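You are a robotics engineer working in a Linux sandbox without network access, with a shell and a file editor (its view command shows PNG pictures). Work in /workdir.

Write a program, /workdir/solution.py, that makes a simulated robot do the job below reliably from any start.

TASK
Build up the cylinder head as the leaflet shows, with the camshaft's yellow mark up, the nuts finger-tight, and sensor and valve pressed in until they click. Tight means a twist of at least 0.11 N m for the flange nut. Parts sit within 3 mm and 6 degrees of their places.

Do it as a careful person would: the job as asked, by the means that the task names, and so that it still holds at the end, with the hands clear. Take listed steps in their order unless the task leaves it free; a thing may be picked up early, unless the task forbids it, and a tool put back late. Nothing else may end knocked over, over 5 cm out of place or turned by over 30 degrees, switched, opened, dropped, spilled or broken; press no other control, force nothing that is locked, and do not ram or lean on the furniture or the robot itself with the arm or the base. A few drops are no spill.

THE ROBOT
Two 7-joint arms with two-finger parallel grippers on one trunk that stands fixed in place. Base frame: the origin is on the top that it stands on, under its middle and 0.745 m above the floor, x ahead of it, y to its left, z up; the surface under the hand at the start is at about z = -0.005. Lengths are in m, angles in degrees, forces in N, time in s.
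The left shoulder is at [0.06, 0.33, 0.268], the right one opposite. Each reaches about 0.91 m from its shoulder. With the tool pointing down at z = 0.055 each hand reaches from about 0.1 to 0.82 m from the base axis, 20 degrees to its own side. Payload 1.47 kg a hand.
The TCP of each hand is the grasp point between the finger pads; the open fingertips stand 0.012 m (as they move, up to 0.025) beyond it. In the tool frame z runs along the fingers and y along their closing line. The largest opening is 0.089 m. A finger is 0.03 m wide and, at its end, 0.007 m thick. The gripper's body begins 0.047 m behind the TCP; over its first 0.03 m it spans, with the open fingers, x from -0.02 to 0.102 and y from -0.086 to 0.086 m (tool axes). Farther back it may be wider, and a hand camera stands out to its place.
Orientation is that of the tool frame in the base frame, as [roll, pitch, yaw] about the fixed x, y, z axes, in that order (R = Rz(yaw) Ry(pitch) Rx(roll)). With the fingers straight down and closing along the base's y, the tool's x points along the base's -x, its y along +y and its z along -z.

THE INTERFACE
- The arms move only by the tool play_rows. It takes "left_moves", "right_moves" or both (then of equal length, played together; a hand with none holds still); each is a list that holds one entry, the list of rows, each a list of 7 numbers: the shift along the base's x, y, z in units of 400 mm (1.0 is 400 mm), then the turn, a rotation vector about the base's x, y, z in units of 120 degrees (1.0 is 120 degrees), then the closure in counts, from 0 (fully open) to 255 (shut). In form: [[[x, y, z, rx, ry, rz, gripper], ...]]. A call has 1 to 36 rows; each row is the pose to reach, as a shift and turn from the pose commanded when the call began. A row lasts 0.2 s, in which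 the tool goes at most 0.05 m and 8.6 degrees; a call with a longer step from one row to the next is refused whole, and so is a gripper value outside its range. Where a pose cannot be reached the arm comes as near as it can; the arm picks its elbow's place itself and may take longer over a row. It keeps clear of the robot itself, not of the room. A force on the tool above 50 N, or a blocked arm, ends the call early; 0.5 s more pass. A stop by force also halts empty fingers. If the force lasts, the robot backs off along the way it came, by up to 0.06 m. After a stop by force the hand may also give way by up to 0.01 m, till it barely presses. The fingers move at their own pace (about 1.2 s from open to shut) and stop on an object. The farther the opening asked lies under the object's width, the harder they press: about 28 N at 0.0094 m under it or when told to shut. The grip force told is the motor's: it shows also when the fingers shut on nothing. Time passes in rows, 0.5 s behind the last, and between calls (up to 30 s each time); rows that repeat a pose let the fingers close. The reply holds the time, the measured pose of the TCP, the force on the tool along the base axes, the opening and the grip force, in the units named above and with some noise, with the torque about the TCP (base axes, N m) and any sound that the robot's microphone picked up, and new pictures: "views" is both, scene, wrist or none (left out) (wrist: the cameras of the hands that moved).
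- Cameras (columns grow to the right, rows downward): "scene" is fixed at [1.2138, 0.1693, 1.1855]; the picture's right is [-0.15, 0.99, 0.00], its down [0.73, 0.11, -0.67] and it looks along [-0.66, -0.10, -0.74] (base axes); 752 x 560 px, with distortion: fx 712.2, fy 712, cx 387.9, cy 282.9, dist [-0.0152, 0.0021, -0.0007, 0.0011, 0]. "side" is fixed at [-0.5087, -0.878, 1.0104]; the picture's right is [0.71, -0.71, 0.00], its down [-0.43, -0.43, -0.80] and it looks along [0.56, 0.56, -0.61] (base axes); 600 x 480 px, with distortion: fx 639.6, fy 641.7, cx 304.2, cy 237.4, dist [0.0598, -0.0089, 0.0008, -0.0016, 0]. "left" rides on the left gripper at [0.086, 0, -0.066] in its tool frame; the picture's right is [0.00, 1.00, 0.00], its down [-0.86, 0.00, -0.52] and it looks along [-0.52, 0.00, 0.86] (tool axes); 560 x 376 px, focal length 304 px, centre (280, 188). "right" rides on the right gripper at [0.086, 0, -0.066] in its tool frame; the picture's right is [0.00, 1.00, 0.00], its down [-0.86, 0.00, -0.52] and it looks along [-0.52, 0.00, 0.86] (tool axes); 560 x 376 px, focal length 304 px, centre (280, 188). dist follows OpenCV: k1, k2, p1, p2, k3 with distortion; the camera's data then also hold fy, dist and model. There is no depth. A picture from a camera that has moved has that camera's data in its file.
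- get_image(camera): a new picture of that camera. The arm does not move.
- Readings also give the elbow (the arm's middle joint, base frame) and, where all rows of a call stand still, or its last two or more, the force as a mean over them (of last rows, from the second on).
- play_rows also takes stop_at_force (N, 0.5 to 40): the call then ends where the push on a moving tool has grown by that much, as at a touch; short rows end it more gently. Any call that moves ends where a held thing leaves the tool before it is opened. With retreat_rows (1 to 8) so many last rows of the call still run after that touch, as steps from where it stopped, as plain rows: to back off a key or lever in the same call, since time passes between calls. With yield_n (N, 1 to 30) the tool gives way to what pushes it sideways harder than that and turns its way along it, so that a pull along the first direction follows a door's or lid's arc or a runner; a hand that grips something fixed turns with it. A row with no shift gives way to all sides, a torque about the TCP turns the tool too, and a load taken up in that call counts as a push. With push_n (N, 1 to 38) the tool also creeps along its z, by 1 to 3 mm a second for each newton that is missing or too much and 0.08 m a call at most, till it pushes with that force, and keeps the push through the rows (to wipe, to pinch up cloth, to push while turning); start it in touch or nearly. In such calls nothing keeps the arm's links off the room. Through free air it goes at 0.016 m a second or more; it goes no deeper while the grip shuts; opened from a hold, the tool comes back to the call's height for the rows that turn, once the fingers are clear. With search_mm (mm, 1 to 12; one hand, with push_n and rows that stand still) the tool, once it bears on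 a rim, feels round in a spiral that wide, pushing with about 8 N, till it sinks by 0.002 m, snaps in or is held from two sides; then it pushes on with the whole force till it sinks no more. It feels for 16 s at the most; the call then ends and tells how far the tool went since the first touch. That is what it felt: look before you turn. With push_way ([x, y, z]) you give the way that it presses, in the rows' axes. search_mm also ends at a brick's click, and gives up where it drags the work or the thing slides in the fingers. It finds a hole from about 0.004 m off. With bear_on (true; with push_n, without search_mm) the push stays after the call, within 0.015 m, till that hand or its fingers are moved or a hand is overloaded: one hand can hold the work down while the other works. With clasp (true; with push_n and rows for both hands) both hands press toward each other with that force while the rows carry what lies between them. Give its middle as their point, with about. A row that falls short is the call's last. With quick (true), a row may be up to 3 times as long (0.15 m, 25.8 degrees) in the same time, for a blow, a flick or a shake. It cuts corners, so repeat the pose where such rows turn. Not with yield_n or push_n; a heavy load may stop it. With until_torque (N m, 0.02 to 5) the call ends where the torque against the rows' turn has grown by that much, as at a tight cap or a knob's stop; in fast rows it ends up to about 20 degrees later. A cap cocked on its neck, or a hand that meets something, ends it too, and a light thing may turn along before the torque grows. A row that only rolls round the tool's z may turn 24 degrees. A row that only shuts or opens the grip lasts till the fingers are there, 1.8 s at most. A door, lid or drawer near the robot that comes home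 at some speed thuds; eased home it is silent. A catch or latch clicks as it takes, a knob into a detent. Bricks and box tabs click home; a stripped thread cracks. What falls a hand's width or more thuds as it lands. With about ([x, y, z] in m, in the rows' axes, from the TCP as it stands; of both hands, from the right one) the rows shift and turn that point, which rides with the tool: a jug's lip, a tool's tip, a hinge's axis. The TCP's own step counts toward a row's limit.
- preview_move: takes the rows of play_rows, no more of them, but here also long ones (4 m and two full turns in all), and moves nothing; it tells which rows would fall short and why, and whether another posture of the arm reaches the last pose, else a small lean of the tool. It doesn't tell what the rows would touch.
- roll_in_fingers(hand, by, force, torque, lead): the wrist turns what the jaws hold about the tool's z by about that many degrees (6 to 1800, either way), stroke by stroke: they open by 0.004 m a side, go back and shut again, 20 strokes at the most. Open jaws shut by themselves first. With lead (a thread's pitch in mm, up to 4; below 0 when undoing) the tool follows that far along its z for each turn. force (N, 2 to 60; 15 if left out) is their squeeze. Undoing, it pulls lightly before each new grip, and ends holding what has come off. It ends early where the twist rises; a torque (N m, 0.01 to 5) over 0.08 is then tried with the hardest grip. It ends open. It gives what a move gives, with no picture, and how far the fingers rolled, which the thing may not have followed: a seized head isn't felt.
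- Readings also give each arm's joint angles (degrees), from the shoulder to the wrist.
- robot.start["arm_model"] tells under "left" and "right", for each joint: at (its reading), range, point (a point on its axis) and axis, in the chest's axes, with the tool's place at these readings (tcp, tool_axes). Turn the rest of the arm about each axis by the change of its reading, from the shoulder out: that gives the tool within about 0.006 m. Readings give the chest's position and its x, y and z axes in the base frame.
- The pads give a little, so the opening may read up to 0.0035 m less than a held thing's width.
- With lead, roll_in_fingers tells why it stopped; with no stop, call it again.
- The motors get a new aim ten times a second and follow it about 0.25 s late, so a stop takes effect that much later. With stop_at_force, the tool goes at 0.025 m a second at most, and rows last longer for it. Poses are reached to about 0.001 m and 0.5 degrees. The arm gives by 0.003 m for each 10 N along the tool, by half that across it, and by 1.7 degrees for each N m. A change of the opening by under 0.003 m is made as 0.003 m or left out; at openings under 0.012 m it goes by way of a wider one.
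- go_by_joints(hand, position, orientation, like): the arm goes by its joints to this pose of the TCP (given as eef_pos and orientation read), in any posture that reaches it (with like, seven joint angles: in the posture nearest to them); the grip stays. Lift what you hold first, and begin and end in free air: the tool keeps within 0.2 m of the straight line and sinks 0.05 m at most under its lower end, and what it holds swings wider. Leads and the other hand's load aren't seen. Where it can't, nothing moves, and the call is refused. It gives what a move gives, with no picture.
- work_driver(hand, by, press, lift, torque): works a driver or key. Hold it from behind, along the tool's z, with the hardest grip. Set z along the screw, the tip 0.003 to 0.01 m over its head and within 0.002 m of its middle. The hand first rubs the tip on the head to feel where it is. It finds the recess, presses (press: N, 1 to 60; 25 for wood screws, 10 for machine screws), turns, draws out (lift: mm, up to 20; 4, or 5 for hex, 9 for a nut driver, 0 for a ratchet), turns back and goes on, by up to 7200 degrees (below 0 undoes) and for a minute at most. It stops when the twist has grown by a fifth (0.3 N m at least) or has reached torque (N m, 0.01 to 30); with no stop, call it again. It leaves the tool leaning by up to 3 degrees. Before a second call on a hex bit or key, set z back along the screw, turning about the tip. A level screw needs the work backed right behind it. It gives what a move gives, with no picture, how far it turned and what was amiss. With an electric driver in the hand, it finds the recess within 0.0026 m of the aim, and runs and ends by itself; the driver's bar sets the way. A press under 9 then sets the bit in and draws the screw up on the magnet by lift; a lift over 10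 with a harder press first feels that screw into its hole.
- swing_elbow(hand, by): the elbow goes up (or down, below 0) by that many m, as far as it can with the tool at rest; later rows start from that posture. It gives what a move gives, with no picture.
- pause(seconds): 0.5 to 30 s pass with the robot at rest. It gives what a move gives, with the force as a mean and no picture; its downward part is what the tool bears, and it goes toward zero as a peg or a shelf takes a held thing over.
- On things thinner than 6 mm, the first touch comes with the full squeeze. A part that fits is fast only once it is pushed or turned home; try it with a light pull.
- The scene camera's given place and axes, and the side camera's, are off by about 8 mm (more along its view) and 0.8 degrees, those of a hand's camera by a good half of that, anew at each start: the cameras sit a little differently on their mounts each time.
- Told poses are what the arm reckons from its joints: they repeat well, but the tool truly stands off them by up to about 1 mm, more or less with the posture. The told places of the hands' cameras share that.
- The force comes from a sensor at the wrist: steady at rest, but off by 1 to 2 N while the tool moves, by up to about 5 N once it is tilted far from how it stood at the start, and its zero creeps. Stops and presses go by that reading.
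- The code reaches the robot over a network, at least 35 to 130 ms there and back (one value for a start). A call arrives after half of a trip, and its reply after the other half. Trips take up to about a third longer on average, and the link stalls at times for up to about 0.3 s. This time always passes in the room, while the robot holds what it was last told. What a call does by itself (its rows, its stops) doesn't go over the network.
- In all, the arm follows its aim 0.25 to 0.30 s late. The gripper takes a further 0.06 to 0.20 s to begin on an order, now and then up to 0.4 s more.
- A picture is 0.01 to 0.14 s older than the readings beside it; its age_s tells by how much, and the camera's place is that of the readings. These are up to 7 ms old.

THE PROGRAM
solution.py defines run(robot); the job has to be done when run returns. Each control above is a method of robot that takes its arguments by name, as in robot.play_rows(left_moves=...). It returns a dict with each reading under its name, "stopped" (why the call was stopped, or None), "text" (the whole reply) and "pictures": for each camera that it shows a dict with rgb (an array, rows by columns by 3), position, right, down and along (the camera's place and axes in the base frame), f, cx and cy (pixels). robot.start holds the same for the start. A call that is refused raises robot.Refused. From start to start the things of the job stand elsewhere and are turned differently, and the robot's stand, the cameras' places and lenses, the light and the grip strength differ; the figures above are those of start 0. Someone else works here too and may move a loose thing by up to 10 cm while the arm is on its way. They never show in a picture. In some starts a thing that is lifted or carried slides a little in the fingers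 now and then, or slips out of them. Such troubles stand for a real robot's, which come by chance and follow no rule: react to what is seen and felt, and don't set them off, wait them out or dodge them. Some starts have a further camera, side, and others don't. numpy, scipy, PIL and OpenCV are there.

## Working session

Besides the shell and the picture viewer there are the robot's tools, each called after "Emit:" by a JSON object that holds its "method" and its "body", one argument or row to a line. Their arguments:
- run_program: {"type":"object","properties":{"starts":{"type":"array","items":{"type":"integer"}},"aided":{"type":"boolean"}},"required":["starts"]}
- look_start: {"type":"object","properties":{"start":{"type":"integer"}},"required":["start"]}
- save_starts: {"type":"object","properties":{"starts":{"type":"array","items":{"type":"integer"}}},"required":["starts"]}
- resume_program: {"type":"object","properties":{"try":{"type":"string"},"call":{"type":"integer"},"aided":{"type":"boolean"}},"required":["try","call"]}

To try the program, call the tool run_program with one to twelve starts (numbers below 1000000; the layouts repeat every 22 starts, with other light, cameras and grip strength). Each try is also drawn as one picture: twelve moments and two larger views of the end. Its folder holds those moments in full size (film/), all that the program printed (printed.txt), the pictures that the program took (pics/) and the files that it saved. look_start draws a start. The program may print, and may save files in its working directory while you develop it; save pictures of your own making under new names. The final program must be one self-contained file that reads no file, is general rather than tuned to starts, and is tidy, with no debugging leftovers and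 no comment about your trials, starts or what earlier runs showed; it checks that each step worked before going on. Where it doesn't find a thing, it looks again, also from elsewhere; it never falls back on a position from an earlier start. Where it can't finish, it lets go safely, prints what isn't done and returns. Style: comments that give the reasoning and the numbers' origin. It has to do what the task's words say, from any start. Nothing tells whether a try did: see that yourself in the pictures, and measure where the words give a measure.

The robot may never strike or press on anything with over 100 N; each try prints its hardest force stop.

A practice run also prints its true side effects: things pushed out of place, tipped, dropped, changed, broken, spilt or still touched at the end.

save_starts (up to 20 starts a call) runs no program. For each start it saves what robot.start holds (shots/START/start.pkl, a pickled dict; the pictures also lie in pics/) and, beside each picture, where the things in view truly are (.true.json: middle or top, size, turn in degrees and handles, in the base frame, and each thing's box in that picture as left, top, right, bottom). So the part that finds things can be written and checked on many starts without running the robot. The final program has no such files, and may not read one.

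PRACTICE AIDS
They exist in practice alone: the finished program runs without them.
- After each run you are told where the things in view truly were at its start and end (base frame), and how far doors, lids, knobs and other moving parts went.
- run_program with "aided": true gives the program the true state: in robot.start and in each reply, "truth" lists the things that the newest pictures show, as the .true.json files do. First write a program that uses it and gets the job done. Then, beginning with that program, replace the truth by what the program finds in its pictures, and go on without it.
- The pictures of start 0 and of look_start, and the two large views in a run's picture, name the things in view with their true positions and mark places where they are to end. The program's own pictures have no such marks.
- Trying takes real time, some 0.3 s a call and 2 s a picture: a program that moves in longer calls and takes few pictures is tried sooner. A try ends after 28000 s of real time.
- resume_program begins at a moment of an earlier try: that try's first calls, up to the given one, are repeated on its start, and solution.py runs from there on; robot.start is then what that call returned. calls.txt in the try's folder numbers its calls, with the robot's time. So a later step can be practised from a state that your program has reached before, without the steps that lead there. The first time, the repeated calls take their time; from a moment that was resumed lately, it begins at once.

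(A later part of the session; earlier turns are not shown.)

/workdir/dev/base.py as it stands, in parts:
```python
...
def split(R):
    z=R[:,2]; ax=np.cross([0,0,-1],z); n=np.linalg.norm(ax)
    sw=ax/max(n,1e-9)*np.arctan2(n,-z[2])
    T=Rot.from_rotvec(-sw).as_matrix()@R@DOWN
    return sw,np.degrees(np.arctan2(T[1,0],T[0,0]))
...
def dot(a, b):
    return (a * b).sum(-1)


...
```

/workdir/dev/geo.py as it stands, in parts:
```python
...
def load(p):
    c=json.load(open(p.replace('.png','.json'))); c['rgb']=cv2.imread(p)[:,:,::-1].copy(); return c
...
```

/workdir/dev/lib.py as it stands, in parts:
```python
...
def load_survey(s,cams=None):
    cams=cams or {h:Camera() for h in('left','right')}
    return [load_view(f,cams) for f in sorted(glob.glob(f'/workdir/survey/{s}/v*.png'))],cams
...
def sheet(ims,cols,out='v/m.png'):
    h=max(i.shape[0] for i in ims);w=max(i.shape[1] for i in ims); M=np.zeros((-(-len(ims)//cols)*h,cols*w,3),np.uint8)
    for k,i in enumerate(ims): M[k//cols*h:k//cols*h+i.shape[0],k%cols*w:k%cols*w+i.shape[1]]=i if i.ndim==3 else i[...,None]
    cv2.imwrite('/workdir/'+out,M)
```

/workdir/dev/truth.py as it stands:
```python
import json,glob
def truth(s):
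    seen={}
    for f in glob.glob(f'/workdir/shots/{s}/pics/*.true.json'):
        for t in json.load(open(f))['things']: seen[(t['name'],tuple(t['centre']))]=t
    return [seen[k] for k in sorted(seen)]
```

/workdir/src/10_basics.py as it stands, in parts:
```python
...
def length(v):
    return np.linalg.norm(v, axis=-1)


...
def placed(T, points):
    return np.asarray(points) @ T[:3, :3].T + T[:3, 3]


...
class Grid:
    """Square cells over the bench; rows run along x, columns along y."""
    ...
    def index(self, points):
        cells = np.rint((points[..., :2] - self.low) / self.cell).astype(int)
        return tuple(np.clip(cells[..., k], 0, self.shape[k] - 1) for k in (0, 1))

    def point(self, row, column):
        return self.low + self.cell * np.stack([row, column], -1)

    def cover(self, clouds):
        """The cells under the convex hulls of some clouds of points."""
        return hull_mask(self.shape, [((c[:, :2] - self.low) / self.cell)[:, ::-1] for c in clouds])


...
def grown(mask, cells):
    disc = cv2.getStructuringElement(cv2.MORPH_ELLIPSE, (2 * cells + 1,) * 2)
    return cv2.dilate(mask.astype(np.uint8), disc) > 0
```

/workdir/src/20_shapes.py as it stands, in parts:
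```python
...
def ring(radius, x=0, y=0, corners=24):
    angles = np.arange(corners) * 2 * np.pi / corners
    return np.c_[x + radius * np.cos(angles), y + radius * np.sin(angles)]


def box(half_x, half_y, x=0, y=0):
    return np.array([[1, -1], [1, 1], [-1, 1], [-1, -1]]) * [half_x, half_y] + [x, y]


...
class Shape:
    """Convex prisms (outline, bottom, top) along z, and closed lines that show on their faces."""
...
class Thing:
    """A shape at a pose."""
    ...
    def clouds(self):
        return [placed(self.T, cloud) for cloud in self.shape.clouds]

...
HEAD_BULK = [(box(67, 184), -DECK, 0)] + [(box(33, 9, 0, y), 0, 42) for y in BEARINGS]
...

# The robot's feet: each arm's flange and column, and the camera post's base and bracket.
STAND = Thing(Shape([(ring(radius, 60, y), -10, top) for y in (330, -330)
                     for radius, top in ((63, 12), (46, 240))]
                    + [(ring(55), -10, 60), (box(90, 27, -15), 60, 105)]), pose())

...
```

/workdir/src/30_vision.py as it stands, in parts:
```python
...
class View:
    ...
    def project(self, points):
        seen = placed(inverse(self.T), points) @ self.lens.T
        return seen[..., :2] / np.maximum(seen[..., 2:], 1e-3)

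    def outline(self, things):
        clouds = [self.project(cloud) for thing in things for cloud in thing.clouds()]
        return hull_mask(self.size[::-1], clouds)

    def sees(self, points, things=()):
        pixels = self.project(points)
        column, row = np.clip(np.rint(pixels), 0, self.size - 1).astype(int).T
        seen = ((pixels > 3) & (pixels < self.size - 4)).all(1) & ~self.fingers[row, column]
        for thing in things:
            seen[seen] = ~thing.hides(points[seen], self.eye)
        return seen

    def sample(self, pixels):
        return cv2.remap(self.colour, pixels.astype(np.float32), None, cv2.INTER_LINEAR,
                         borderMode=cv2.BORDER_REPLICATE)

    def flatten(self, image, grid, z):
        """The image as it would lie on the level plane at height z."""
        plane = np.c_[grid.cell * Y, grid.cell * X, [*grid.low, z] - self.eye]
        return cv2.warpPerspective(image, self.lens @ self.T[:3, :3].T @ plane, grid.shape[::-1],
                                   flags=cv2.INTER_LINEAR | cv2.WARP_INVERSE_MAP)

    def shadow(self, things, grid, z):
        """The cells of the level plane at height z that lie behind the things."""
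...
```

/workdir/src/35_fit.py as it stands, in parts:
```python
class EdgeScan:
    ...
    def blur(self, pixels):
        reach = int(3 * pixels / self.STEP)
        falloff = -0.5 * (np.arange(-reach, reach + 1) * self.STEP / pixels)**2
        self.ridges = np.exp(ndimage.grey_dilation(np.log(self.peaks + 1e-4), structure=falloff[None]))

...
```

View /workdir/v/m.png

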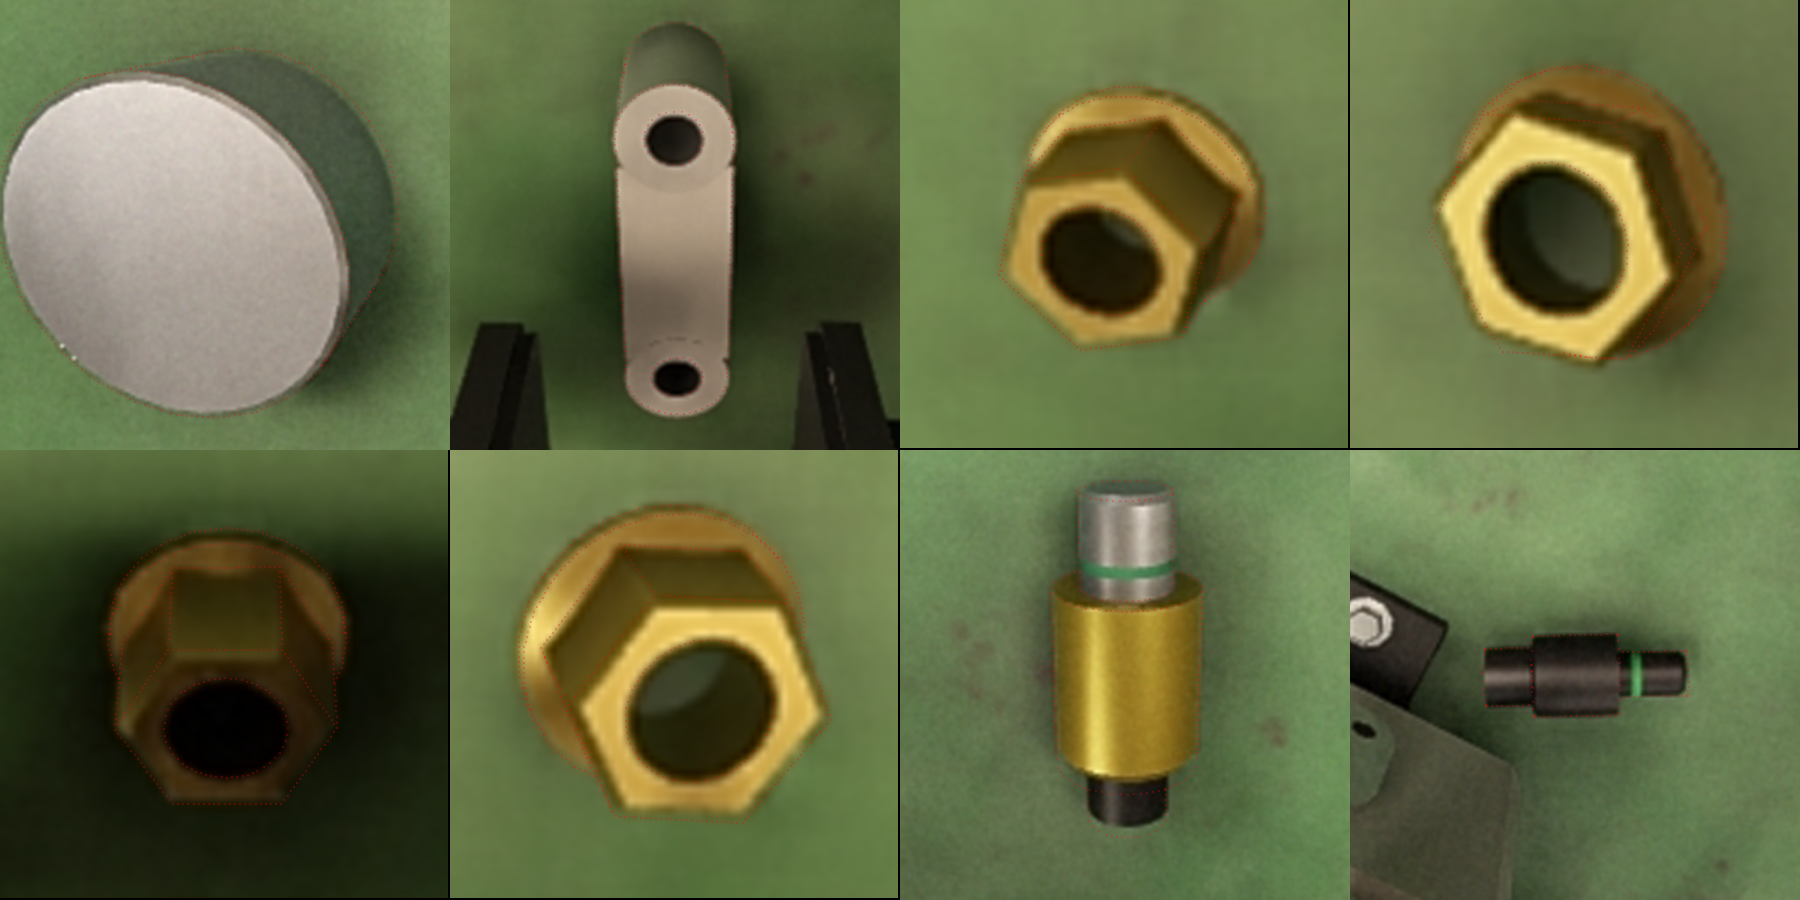

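```bash
cd /workdir && cat > src/40_find.py <<'E'
# ---------------------------------------------------------------------------- reading the bench

def learn_colours(views, head):
    """Notes how each camera renders the bare bench and the colourless metal of the deck."""
    deck = placed(head.T, np.mgrid[-0.056:0.06:0.028, -0.15:0.151:0.01, 0:1].reshape(3, -1).T)
    bench = np.mgrid[0.14:0.6:0.02, -0.4:0.5:0.02, 0:1].reshape(3, -1).T
    for camera in {view.camera for view in views}:
        grey, green = (np.concatenate([
            view.sample(view.project(points)[None])[0][view.sees(points, [head, STAND])]
            for view in views if view.camera is camera]) for points in (deck, bench))
        # The brighter half of the deck may be burnt out to white.
        camera.grey = np.median(grey[grey[:, 0] <= np.median(grey[:, 0])], 0)
        camera.bench = np.median(green, 0)


def classify(view):
    """Two images from 0 to 1: how much each pixel looks like bare bench, and like brass or wood.

    Both benches, green and blue, have more green than red. So have shiny sides that mirror
    them; only top faces can be relied on to stand out.
    """
    grey, bench = view.camera.grey, view.camera.bench
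    light, green, warm = cv2.split(cv2.GaussianBlur(view.colour, (0, 0), 0.8) - np.float32(grey))
    warm = np.clip((warm - 0.2) / 0.2, 0, 1) * (green < bench[1] - grey[1])
    bare = np.clip((green / np.float32(bench[1] - grey[1]) - 0.35) / 0.3, 0, 1) * (1 - warm)
    if bare.max() == 1:
        bare *= np.clip((np.median(light[bare == 1]) + 0.6 - light) / 0.2, 0, 1)
    return bare * ~view.fingers, warm


def carve(views, grid, head, table):
    """The height of whatever stands on the bench: space is free where bench shows through it."""
    fixtures = [Thing(Shape(HEAD_BULK), head.T), STAND]
    through = []
    for view in views:
        bare, warm = classify(view)
        clear = ((bare > 0.5) | (grown(view.outline(fixtures), 2) & (warm < 0.5))) & ~view.fingers
        through.append(np.uint8(~grown(~clear, 1)) * 255)
    heights, rising = np.full(grid.shape, table, np.float32), np.zeros(grid.shape, bool)
    for z in table + np.r_[0.006:0.06:0.006, 0.06:0.305:0.012]:
        solid = np.ones(grid.shape, bool)
        for view, clear in zip(views, through):
            solid &= (view.flatten(clear, grid, z) < 200) | view.shadow(fixtures, grid, z)
        # Up to 45 mm a top face may stand on sides that look like bench; higher up nothing floats.
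        rising = solid & (grown(rising, 1) | (z < table + 0.045))
        heights[rising] = z + 0.004
    return heights


def layer(views, masks, grid, z, fixtures):
    """How surely each cell of a level plane holds something, and how warm its colour is."""
    total = np.zeros(grid.shape + (3,), np.float32)
    cells = grid.point(*np.indices(grid.shape)).astype(np.float32)
    for view, mask in zip(views, masks):
        # Views from straight above count most: they show the least of the things' sides.
        aside = cells - np.float32(view.eye[:2])
        weight = 1 / (0.03 + aside[..., 0]**2 + aside[..., 1]**2)**2
        total += view.flatten(mask, grid, z) * (weight * ~view.shadow(fixtures, grid, z))[..., None]
    seen = np.maximum(total[..., 2], 1e-3)
    return np.clip(1 - 1.5 * total[..., 0] / seen, 0, 1), total[..., 1] / seen


E
cat > dev/t4.py <<'E'
exec(open('dev/lib.py').read())
CAL=pickle.load(open('dev/cal.pkl','rb'))
def setup(s):
    V,cams=load_survey(s); head=Thing(HEAD,CAL[s][0])
    for h in cams: cams[h].mount=CAL[s][1][h]
    learn_colours(V,head); return V,head,head.at[2]-DECK*MM
if __name__=='__main__':
  ims=[]
  for s in map(int,sys.argv[1:]):
    V,head,tz=setup(s); t=time.time(); g=Grid()
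    H=carve(V,Grid(cell=.004),head,tz); t1=time.time()
    M=[cv2.merge([*classify(v),np.float32(~v.fingers)]) for v in V]
    so,wa=layer(V,M,g,tz+.026,[head,STAND]); so2,wa2=layer(V,M,g,tz+.011,[head,STAND]); print(t1-t,time.time()-t1)
    f=lambda a:cv2.resize(a[::-1,::-1],(640,400),interpolation=cv2.INTER_AREA)
    ims+=[f(cv2.applyColorMap(np.uint8(np.sqrt(np.clip((H-tz)/.31,0,1))*255),cv2.COLORMAP_TURBO)),f(np.uint8(cv2.merge([so*(1-wa),so,so])*255)),f(np.uint8(cv2.merge([so2*(1-wa2),so2,so2])*255))]
  sheet(ims,3)
E
python dev/t4.py 3 6 11 20
```

```text
0.5527322292327881 0.5469346046447754
0.5481510162353516 0.47015833854675293
0.5190868377685547 0.4760890007019043
0.5357515811920166 0.4813864231109619
```

View /workdir/v/m.png

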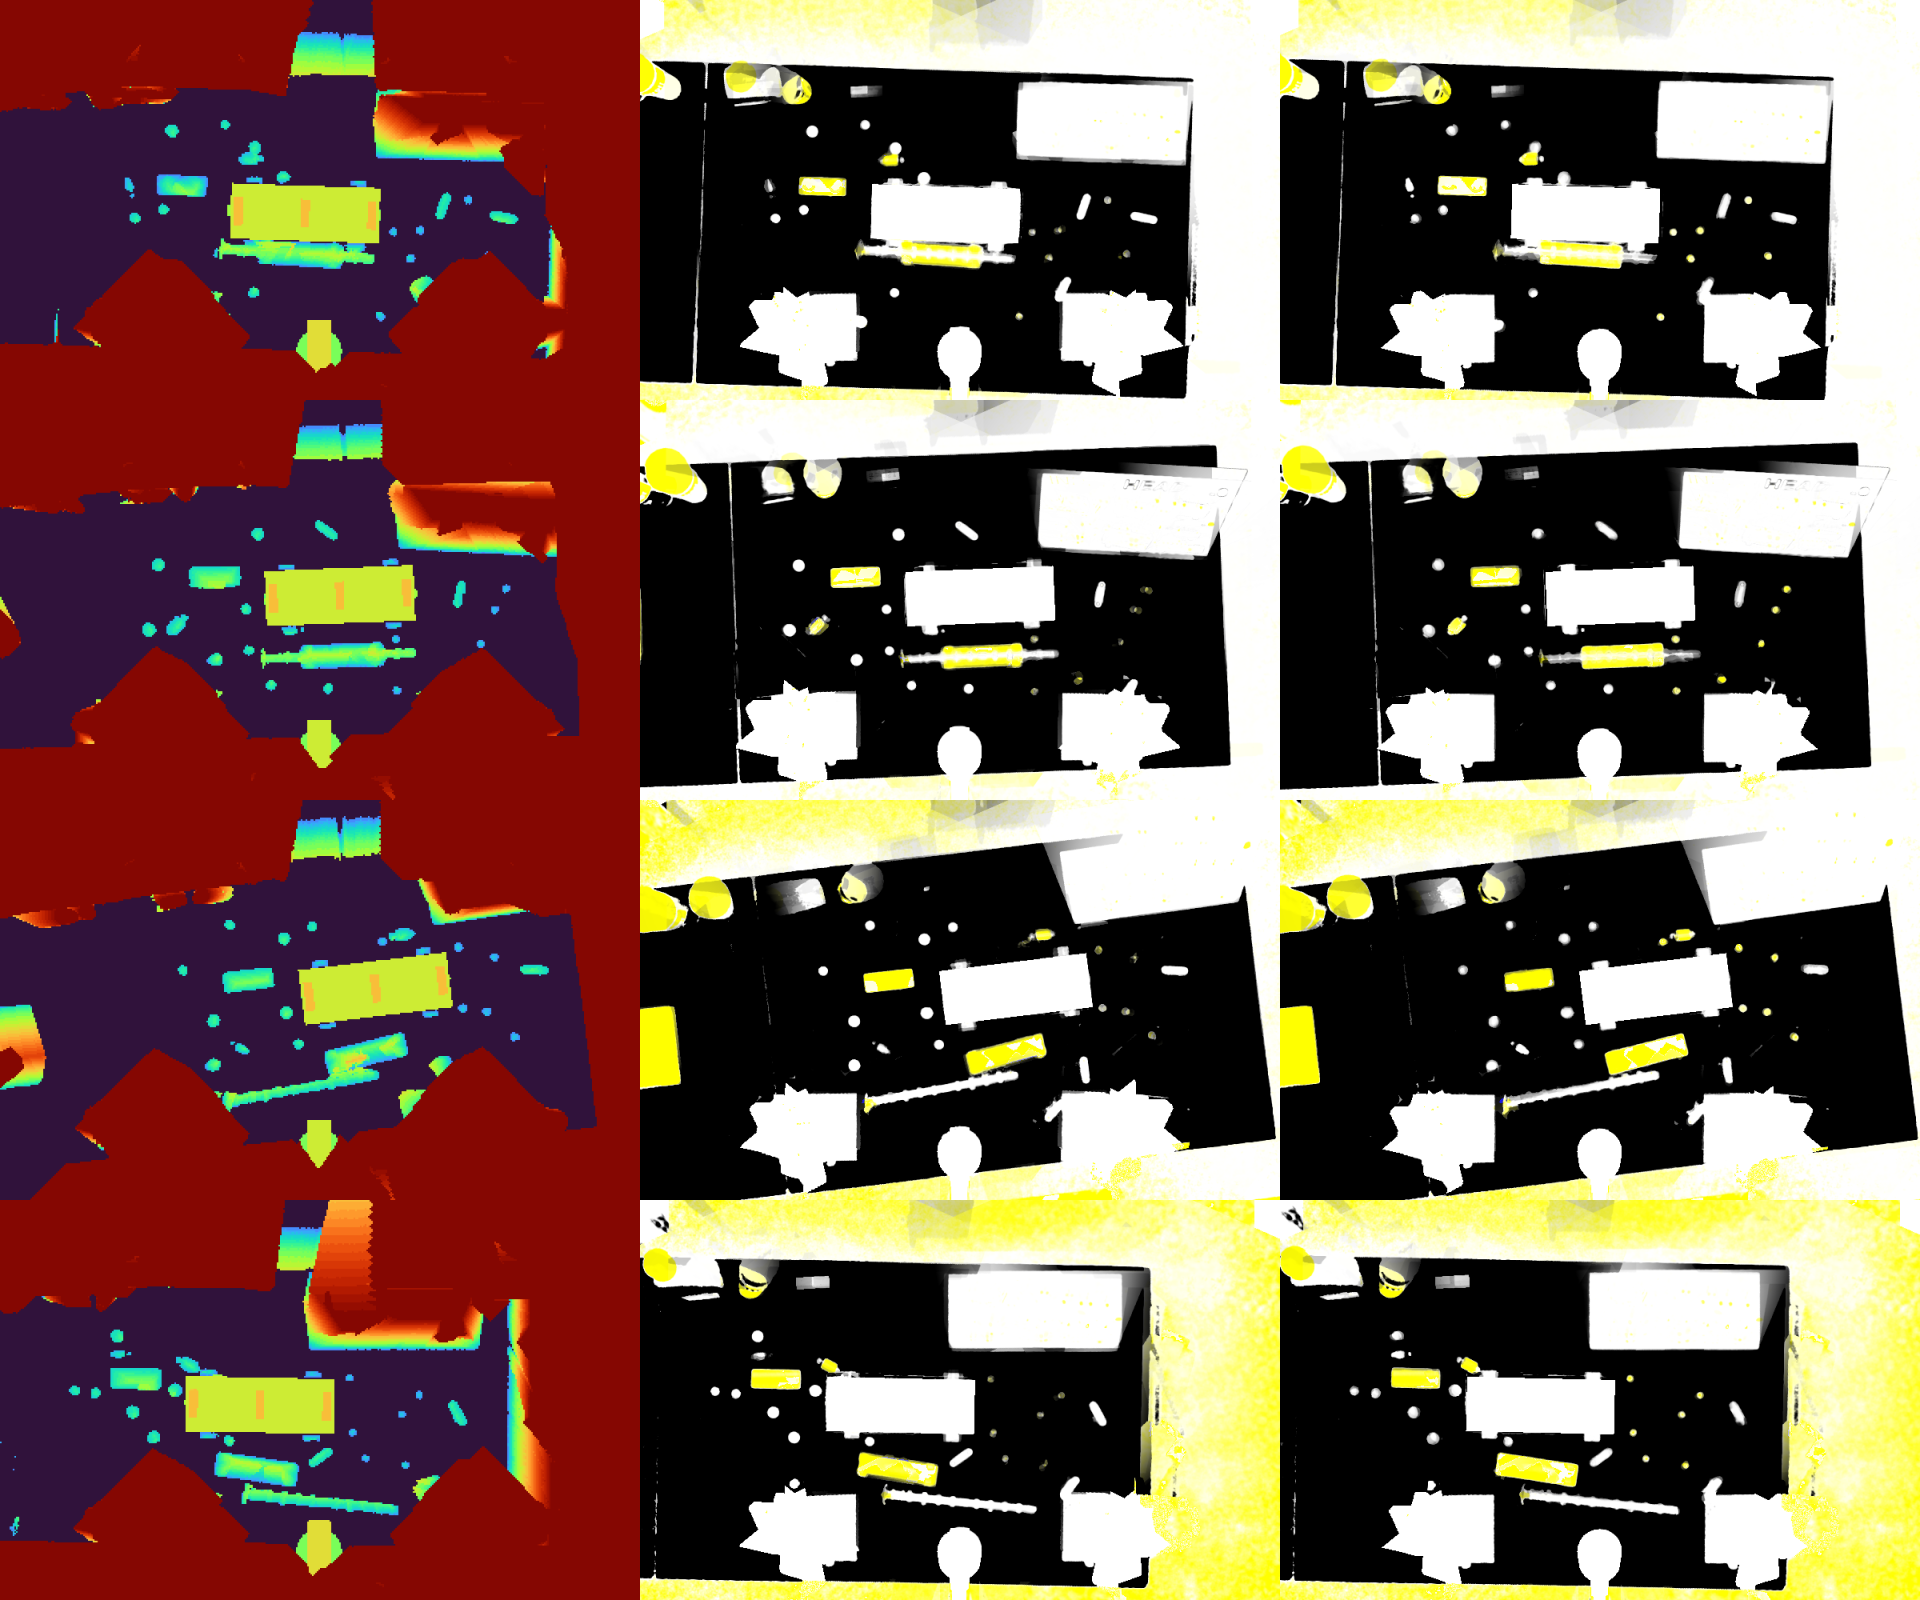

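```bash
cd /workdir && cat > dev/t5.py <<'E'
__name__='x'
exec(open('dev/t4.py').read())
ims=[]
for s in (0,3,10,14,15,17,19,21):
    V,head,tz=setup(s); v=V[5]; c=v.camera
    light,green,warm=cv2.split(cv2.GaussianBlur(v.colour,(0,0),1.5)-np.float32(c.grey))
    print(s,c.grey,c.bench-c.grey)
    sh=lambda a:cv2.applyColorMap(np.clip(a,0,255).astype(np.uint8),cv2.COLORMAP_TURBO)
    ims+=[cv2.resize(i,None,fx=.8,fy=.8) for i in (v.rgb[...,::-1],sh(green/(c.bench[1]-c.grey[1])*100))]
sheet(ims,4)
E
python dev/t5.py
```

```text
0 [ 5.3924 -0.0489  0.145 ] [-0.384   0.1861  0.0653]
3 [5.2287 0.0052 0.1363] [-0.4254  0.2065 -0.0577]
10 [ 5.3161 -0.0557  0.1317] [-0.4049  0.2322 -0.0159]
14 [ 5.1016 -0.0847  0.1509] [-0.5778  0.2851 -0.1208]
15 [ 5.3067 -0.1141  0.1772] [-0.6191  0.2056 -0.0721]
17 [ 5.4995 -0.1139  0.0986] [-0.6087  0.1436  0.0543]
19 [ 5.2813 -0.1066  0.211 ] [-0.7388  0.2327 -0.0432]
21 [ 5.2139 -0.017   0.1182] [-0.4939  0.159  -0.0547]
```

View /workdir/v/m.png

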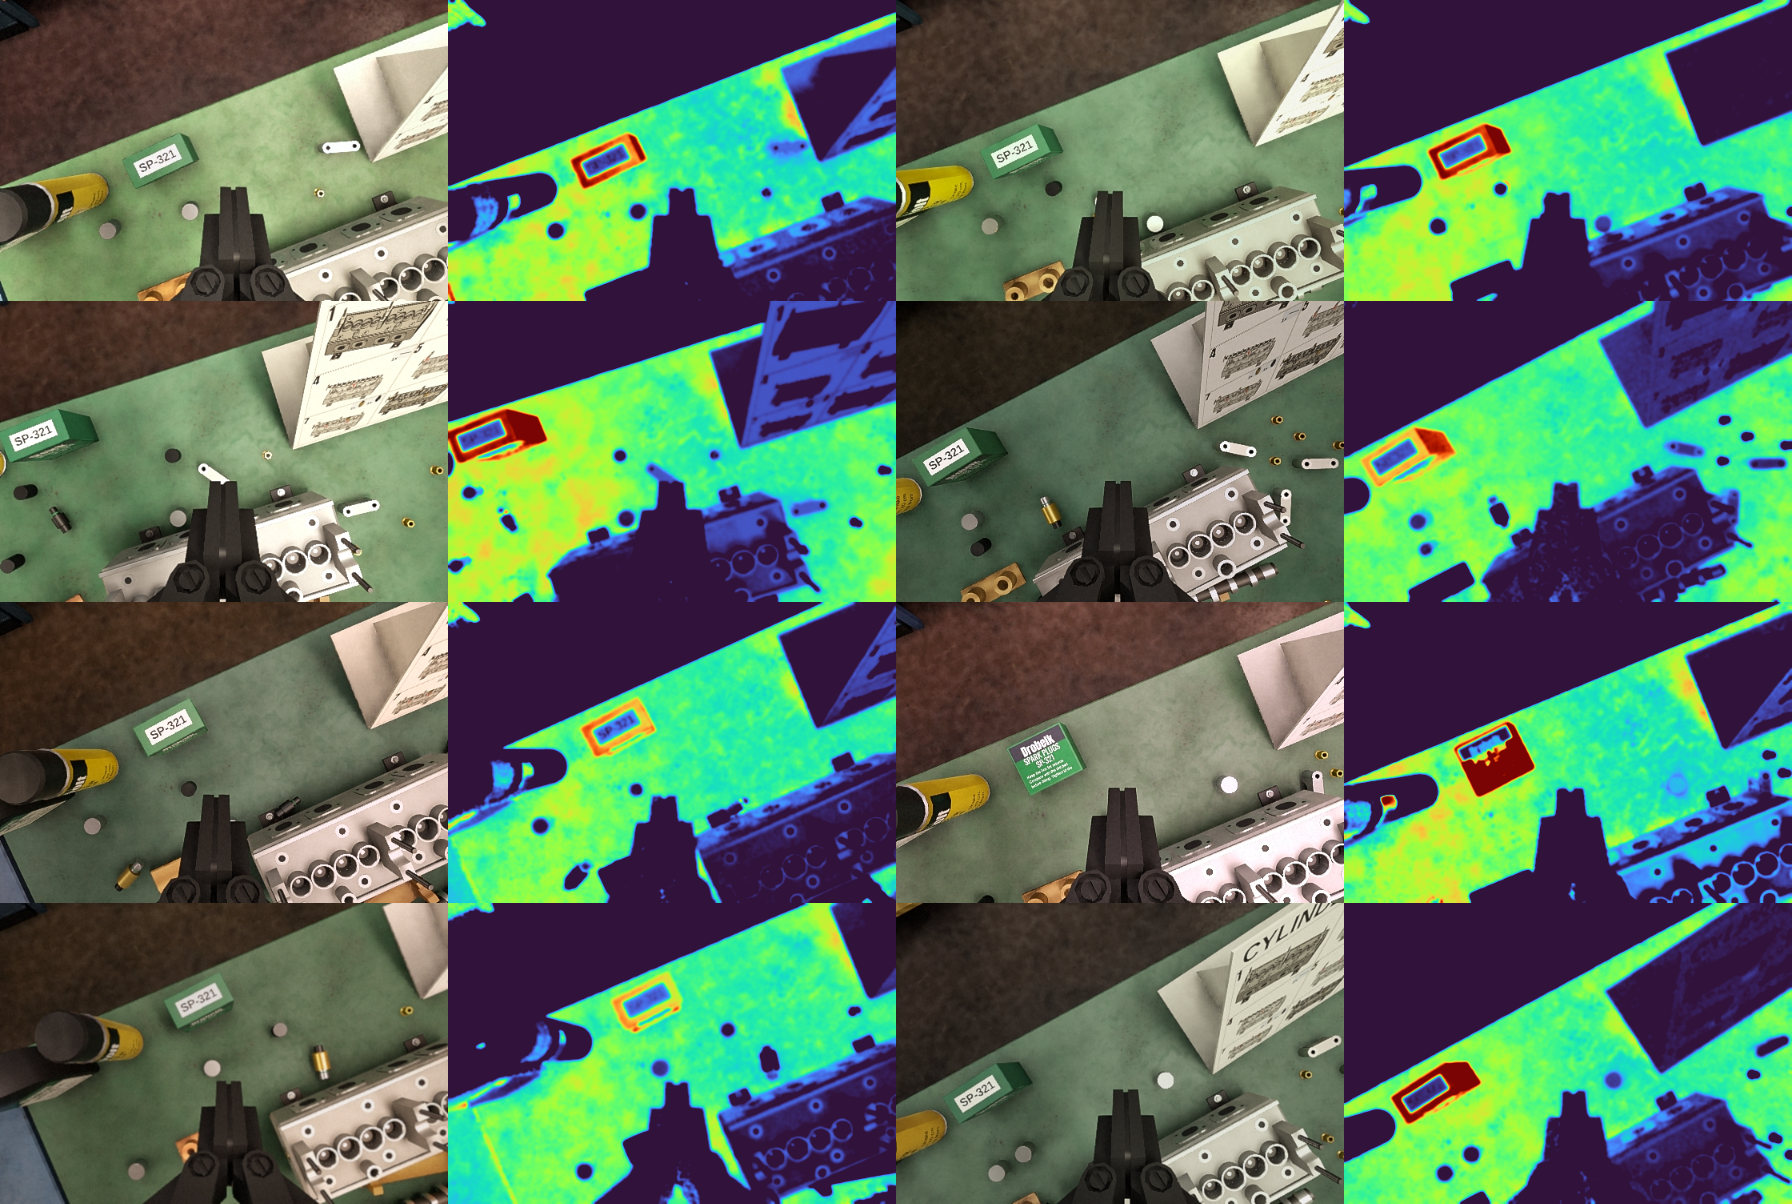

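```bash
cd /workdir && python - <<'E'
s=open('src/40_find.py').read()
s=s[:s.index('def classify')]+'''def tints(colour):
    """From colours in which the bench is (0, 1, .) and grey (., 0, 0): how much each looks like
    bench, and how much like brass or wood, from 0 to 1.

    Both benches, green and blue, have more green than red. So have shiny sides that mirror
    them; only top faces can be relied on to stand out.
    """
    light, green, red = np.moveaxis(colour, -1, 0)
    warm = np.clip((red - 0.2) / 0.2, 0, 1) * (green < 1)
    bench = np.clip((green - 0.35) / 0.3, 0, 1) * np.clip((0.7 - light) / 0.2, 0, 1)
    return bench * (1 - warm), warm


def balanced(view):
    grey, bench = view.camera.grey, view.camera.bench
    colour = (view.colour - np.float32(grey)) / np.float32([1, bench[1] - grey[1], 1])
    green = abs(colour[..., 1] - 1) < 0.3
    colour[..., 0] -= np.median(colour[green, 0]) if green.mean() > 0.05 else bench[0] - grey[0]
    return colour


def see_through(view, fixtures):
    """The pixels that show open bench or a fixture, and so empty space in front of it."""
    colour = cv2.GaussianBlur(balanced(view), (0, 0), 1.0)
    bench, warm = tints(colour)
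    # A green carton or a mirroring side is told from the bench by the sharp edge around it.
    slope = sum(cv2.Sobel(colour[..., :2], -1, *way)**2 for way in ((1, 0), (0, 1))) / 64
    smooth = (bench > 0.5) & (slope @ np.float32([1, 0.16]) < 0.04**2) & (colour[..., 1] < 1.9)
    _, labels = cv2.connectedComponents(np.uint8(smooth), connectivity=4)
    area = np.bincount(labels.ravel())
    wide = (area > 1500) & (np.bincount(labels.ravel(), colour[..., 1].ravel()) < 1.5 * area)
    clear = (wide[labels] & smooth) | (view.outline(fixtures) & (warm < 0.5))
    # Specks of dirt and the seams along the fixtures are closed up.
    return ~grown(~grown(clear, 3), 3) & ~view.fingers


def carve(views, grid, head, table):
    """The height of whatever stands on the bench, or may stand where no picture shows."""
    fixtures = [Thing(Shape(HEAD_BULK), head.T), STAND]
    through = [np.uint8(see_through(view, fixtures)) * 255 for view in views]
    heights, rising = np.full(grid.shape, table, np.float32), np.zeros(grid.shape, bool)
    for z in table + np.r_[0.006:0.06:0.006, 0.06:0.305:0.012]:
        solid = np.ones(grid.shape, bool)
        for view, clear in zip(views, through):
            if view.eye[2] > z + 0.02:
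                solid &= (view.flatten(clear, grid, z) < 200) | view.shadow(fixtures, grid, z)
        # Up to 45 mm a top face may stand on sides that look like bench; higher up nothing floats.
        rising = solid & (grown(rising, 1) | (z < table + 0.045))
        heights[rising] = z + 0.004
    return heights


class Mosaic:
    """The pictures merged on a level plane: what lies at that height comes out sharp."""

    def __init__(self, views, grid, z, fixtures):
        self.grid = grid
        total = np.zeros(grid.shape + (4,), np.float32)
        x, y = (np.float32(low + grid.cell * np.arange(n)) for low, n in zip(grid.low, grid.shape))
        for view in views:
            flat = view.flatten(np.dstack([balanced(view), np.float32(~view.fingers)]), grid, z)
            # Views from straight above count most: they show the least of the things' sides.
            aside = (x[:, None] - float(view.eye[0]))**2 + (y - float(view.eye[1]))**2
            weight = flat[..., 3] * cv2.blur(flat[..., 3], (15, 15))**6 / (0.02 + aside)**2
            flat[..., 3] = 1
            total += flat * (weight * ~view.shadow(fixtures, grid, z))[..., None]
        self.colour = total[..., :3] / np.maximum(total[..., 3:], 1e-3)
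        bench, self.warm = tints(self.colour)
        self.solid = (1 - bench) * (total[..., 3] > 1)
        self.edges = edge_field(self.colour * np.float32([1, 0.5, 1]), 0.08)

    def matches(self, thing, brass):
        """For each cell, how well the thing's outline would match with its origin there."""
        reach = self.grid.cell * np.ceil(length(thing.shape.corners).max() / self.grid.cell + 3)
        fine = Grid([-reach - self.grid.cell / 3] * 2, [reach + self.grid.cell * 2 / 3] * 2,
                    self.grid.cell / 3)
        inside = cv2.resize(np.float32(fine.cover(thing.clouds())), None, fx=1 / 3, fy=1 / 3,
                            interpolation=cv2.INTER_AREA)
        outline = edge_field(inside[..., None], 0.5)
        edges = sum(cv2.filter2D(a, -1, b) for a, b in zip(self.edges, outline))
        filled = cv2.filter2D(self.solid * (0.5 + 0.5 * self.warm if brass else 1 - self.warm),
                              -1, inside / inside.sum())
        return edges / np.hypot(*outline).sum() * filled


def edge_field(image, soft):
    """Edge directions as doubled angles, so that it is the same which side is the darker."""
    dx, dy = (cv2.Sobel(image, -1, *way).reshape(image.shape) / 8 for way in ((0, 1), (1, 0)))
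    power = dot(dx, dx) + dot(dy, dy) + soft**2
    return (dot(dx, dx) - dot(dy, dy)) / power, 2 * dot(dx, dy) / power


'''
open('src/40_find.py','w').write(s)
s=open('src/20_shapes.py').read()
s=s.replace('''# The robot's feet: each arm's flange and column, and the camera post's base and bracket.
STAND = Thing(Shape([(ring(radius, 60, y), -10, top) for y in (330, -330)
                     for radius, top in ((63, 12), (46, 240))]
''','''# The robot's feet: each arm's plate, flange and column, and the camera post's base and bracket.
STAND = Thing(Shape([(outline + (60, y), -8, top) for y in (330, -330)
                     for outline, top in ((box(87, 80), -2), (ring(63), 12), (ring(46), 240))]
''')
open('src/20_shapes.py','w').write(s)
E
cat > dev/t6.py <<'E'
__name__='x'
exec(open('dev/t4.py').read())
ims=[]
for s in map(int,sys.argv[1:]):
    V,head,tz=setup(s); t=time.time(); g=Grid((-.06,-.66),(.72,.72))
    H=carve(V,Grid((-.06,-.66),(.72,.72),cell=.004),head,tz); t1=time.time()
    m=Mosaic(V,g,tz+.026,[head,STAND]); m2=Mosaic(V,g,tz+.011,[head,STAND]);print(t1-t,time.time()-t1)
    f=lambda a:np.ascontiguousarray(a[::-1,::-1])
    def col(m): c=m.colour; return f(np.uint8(np.clip(110*np.exp(np.dstack([c[...,0]-c[...,2]*.7-.1*c[...,1],c[...,0]+.2*c[...,1],c[...,0]+c[...,2]*.3-.1*c[...,1]])),0,255)))
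    ims+=[f(cv2.resize(cv2.applyColorMap(np.uint8(np.sqrt(np.clip((H-tz)/.31,0,1))*255),cv2.COLORMAP_TURBO),None,fx=2,fy=2)),col(m),col(m2)]
sheet(ims,3)
E
python dev/t6.py 3 6 12 16
```

```text
0.6481270790100098 0.592400074005127
0.590825080871582 0.5459702014923096
0.6239612102508545 0.5439348220825195
0.6014378070831299 0.5488855838775635
```

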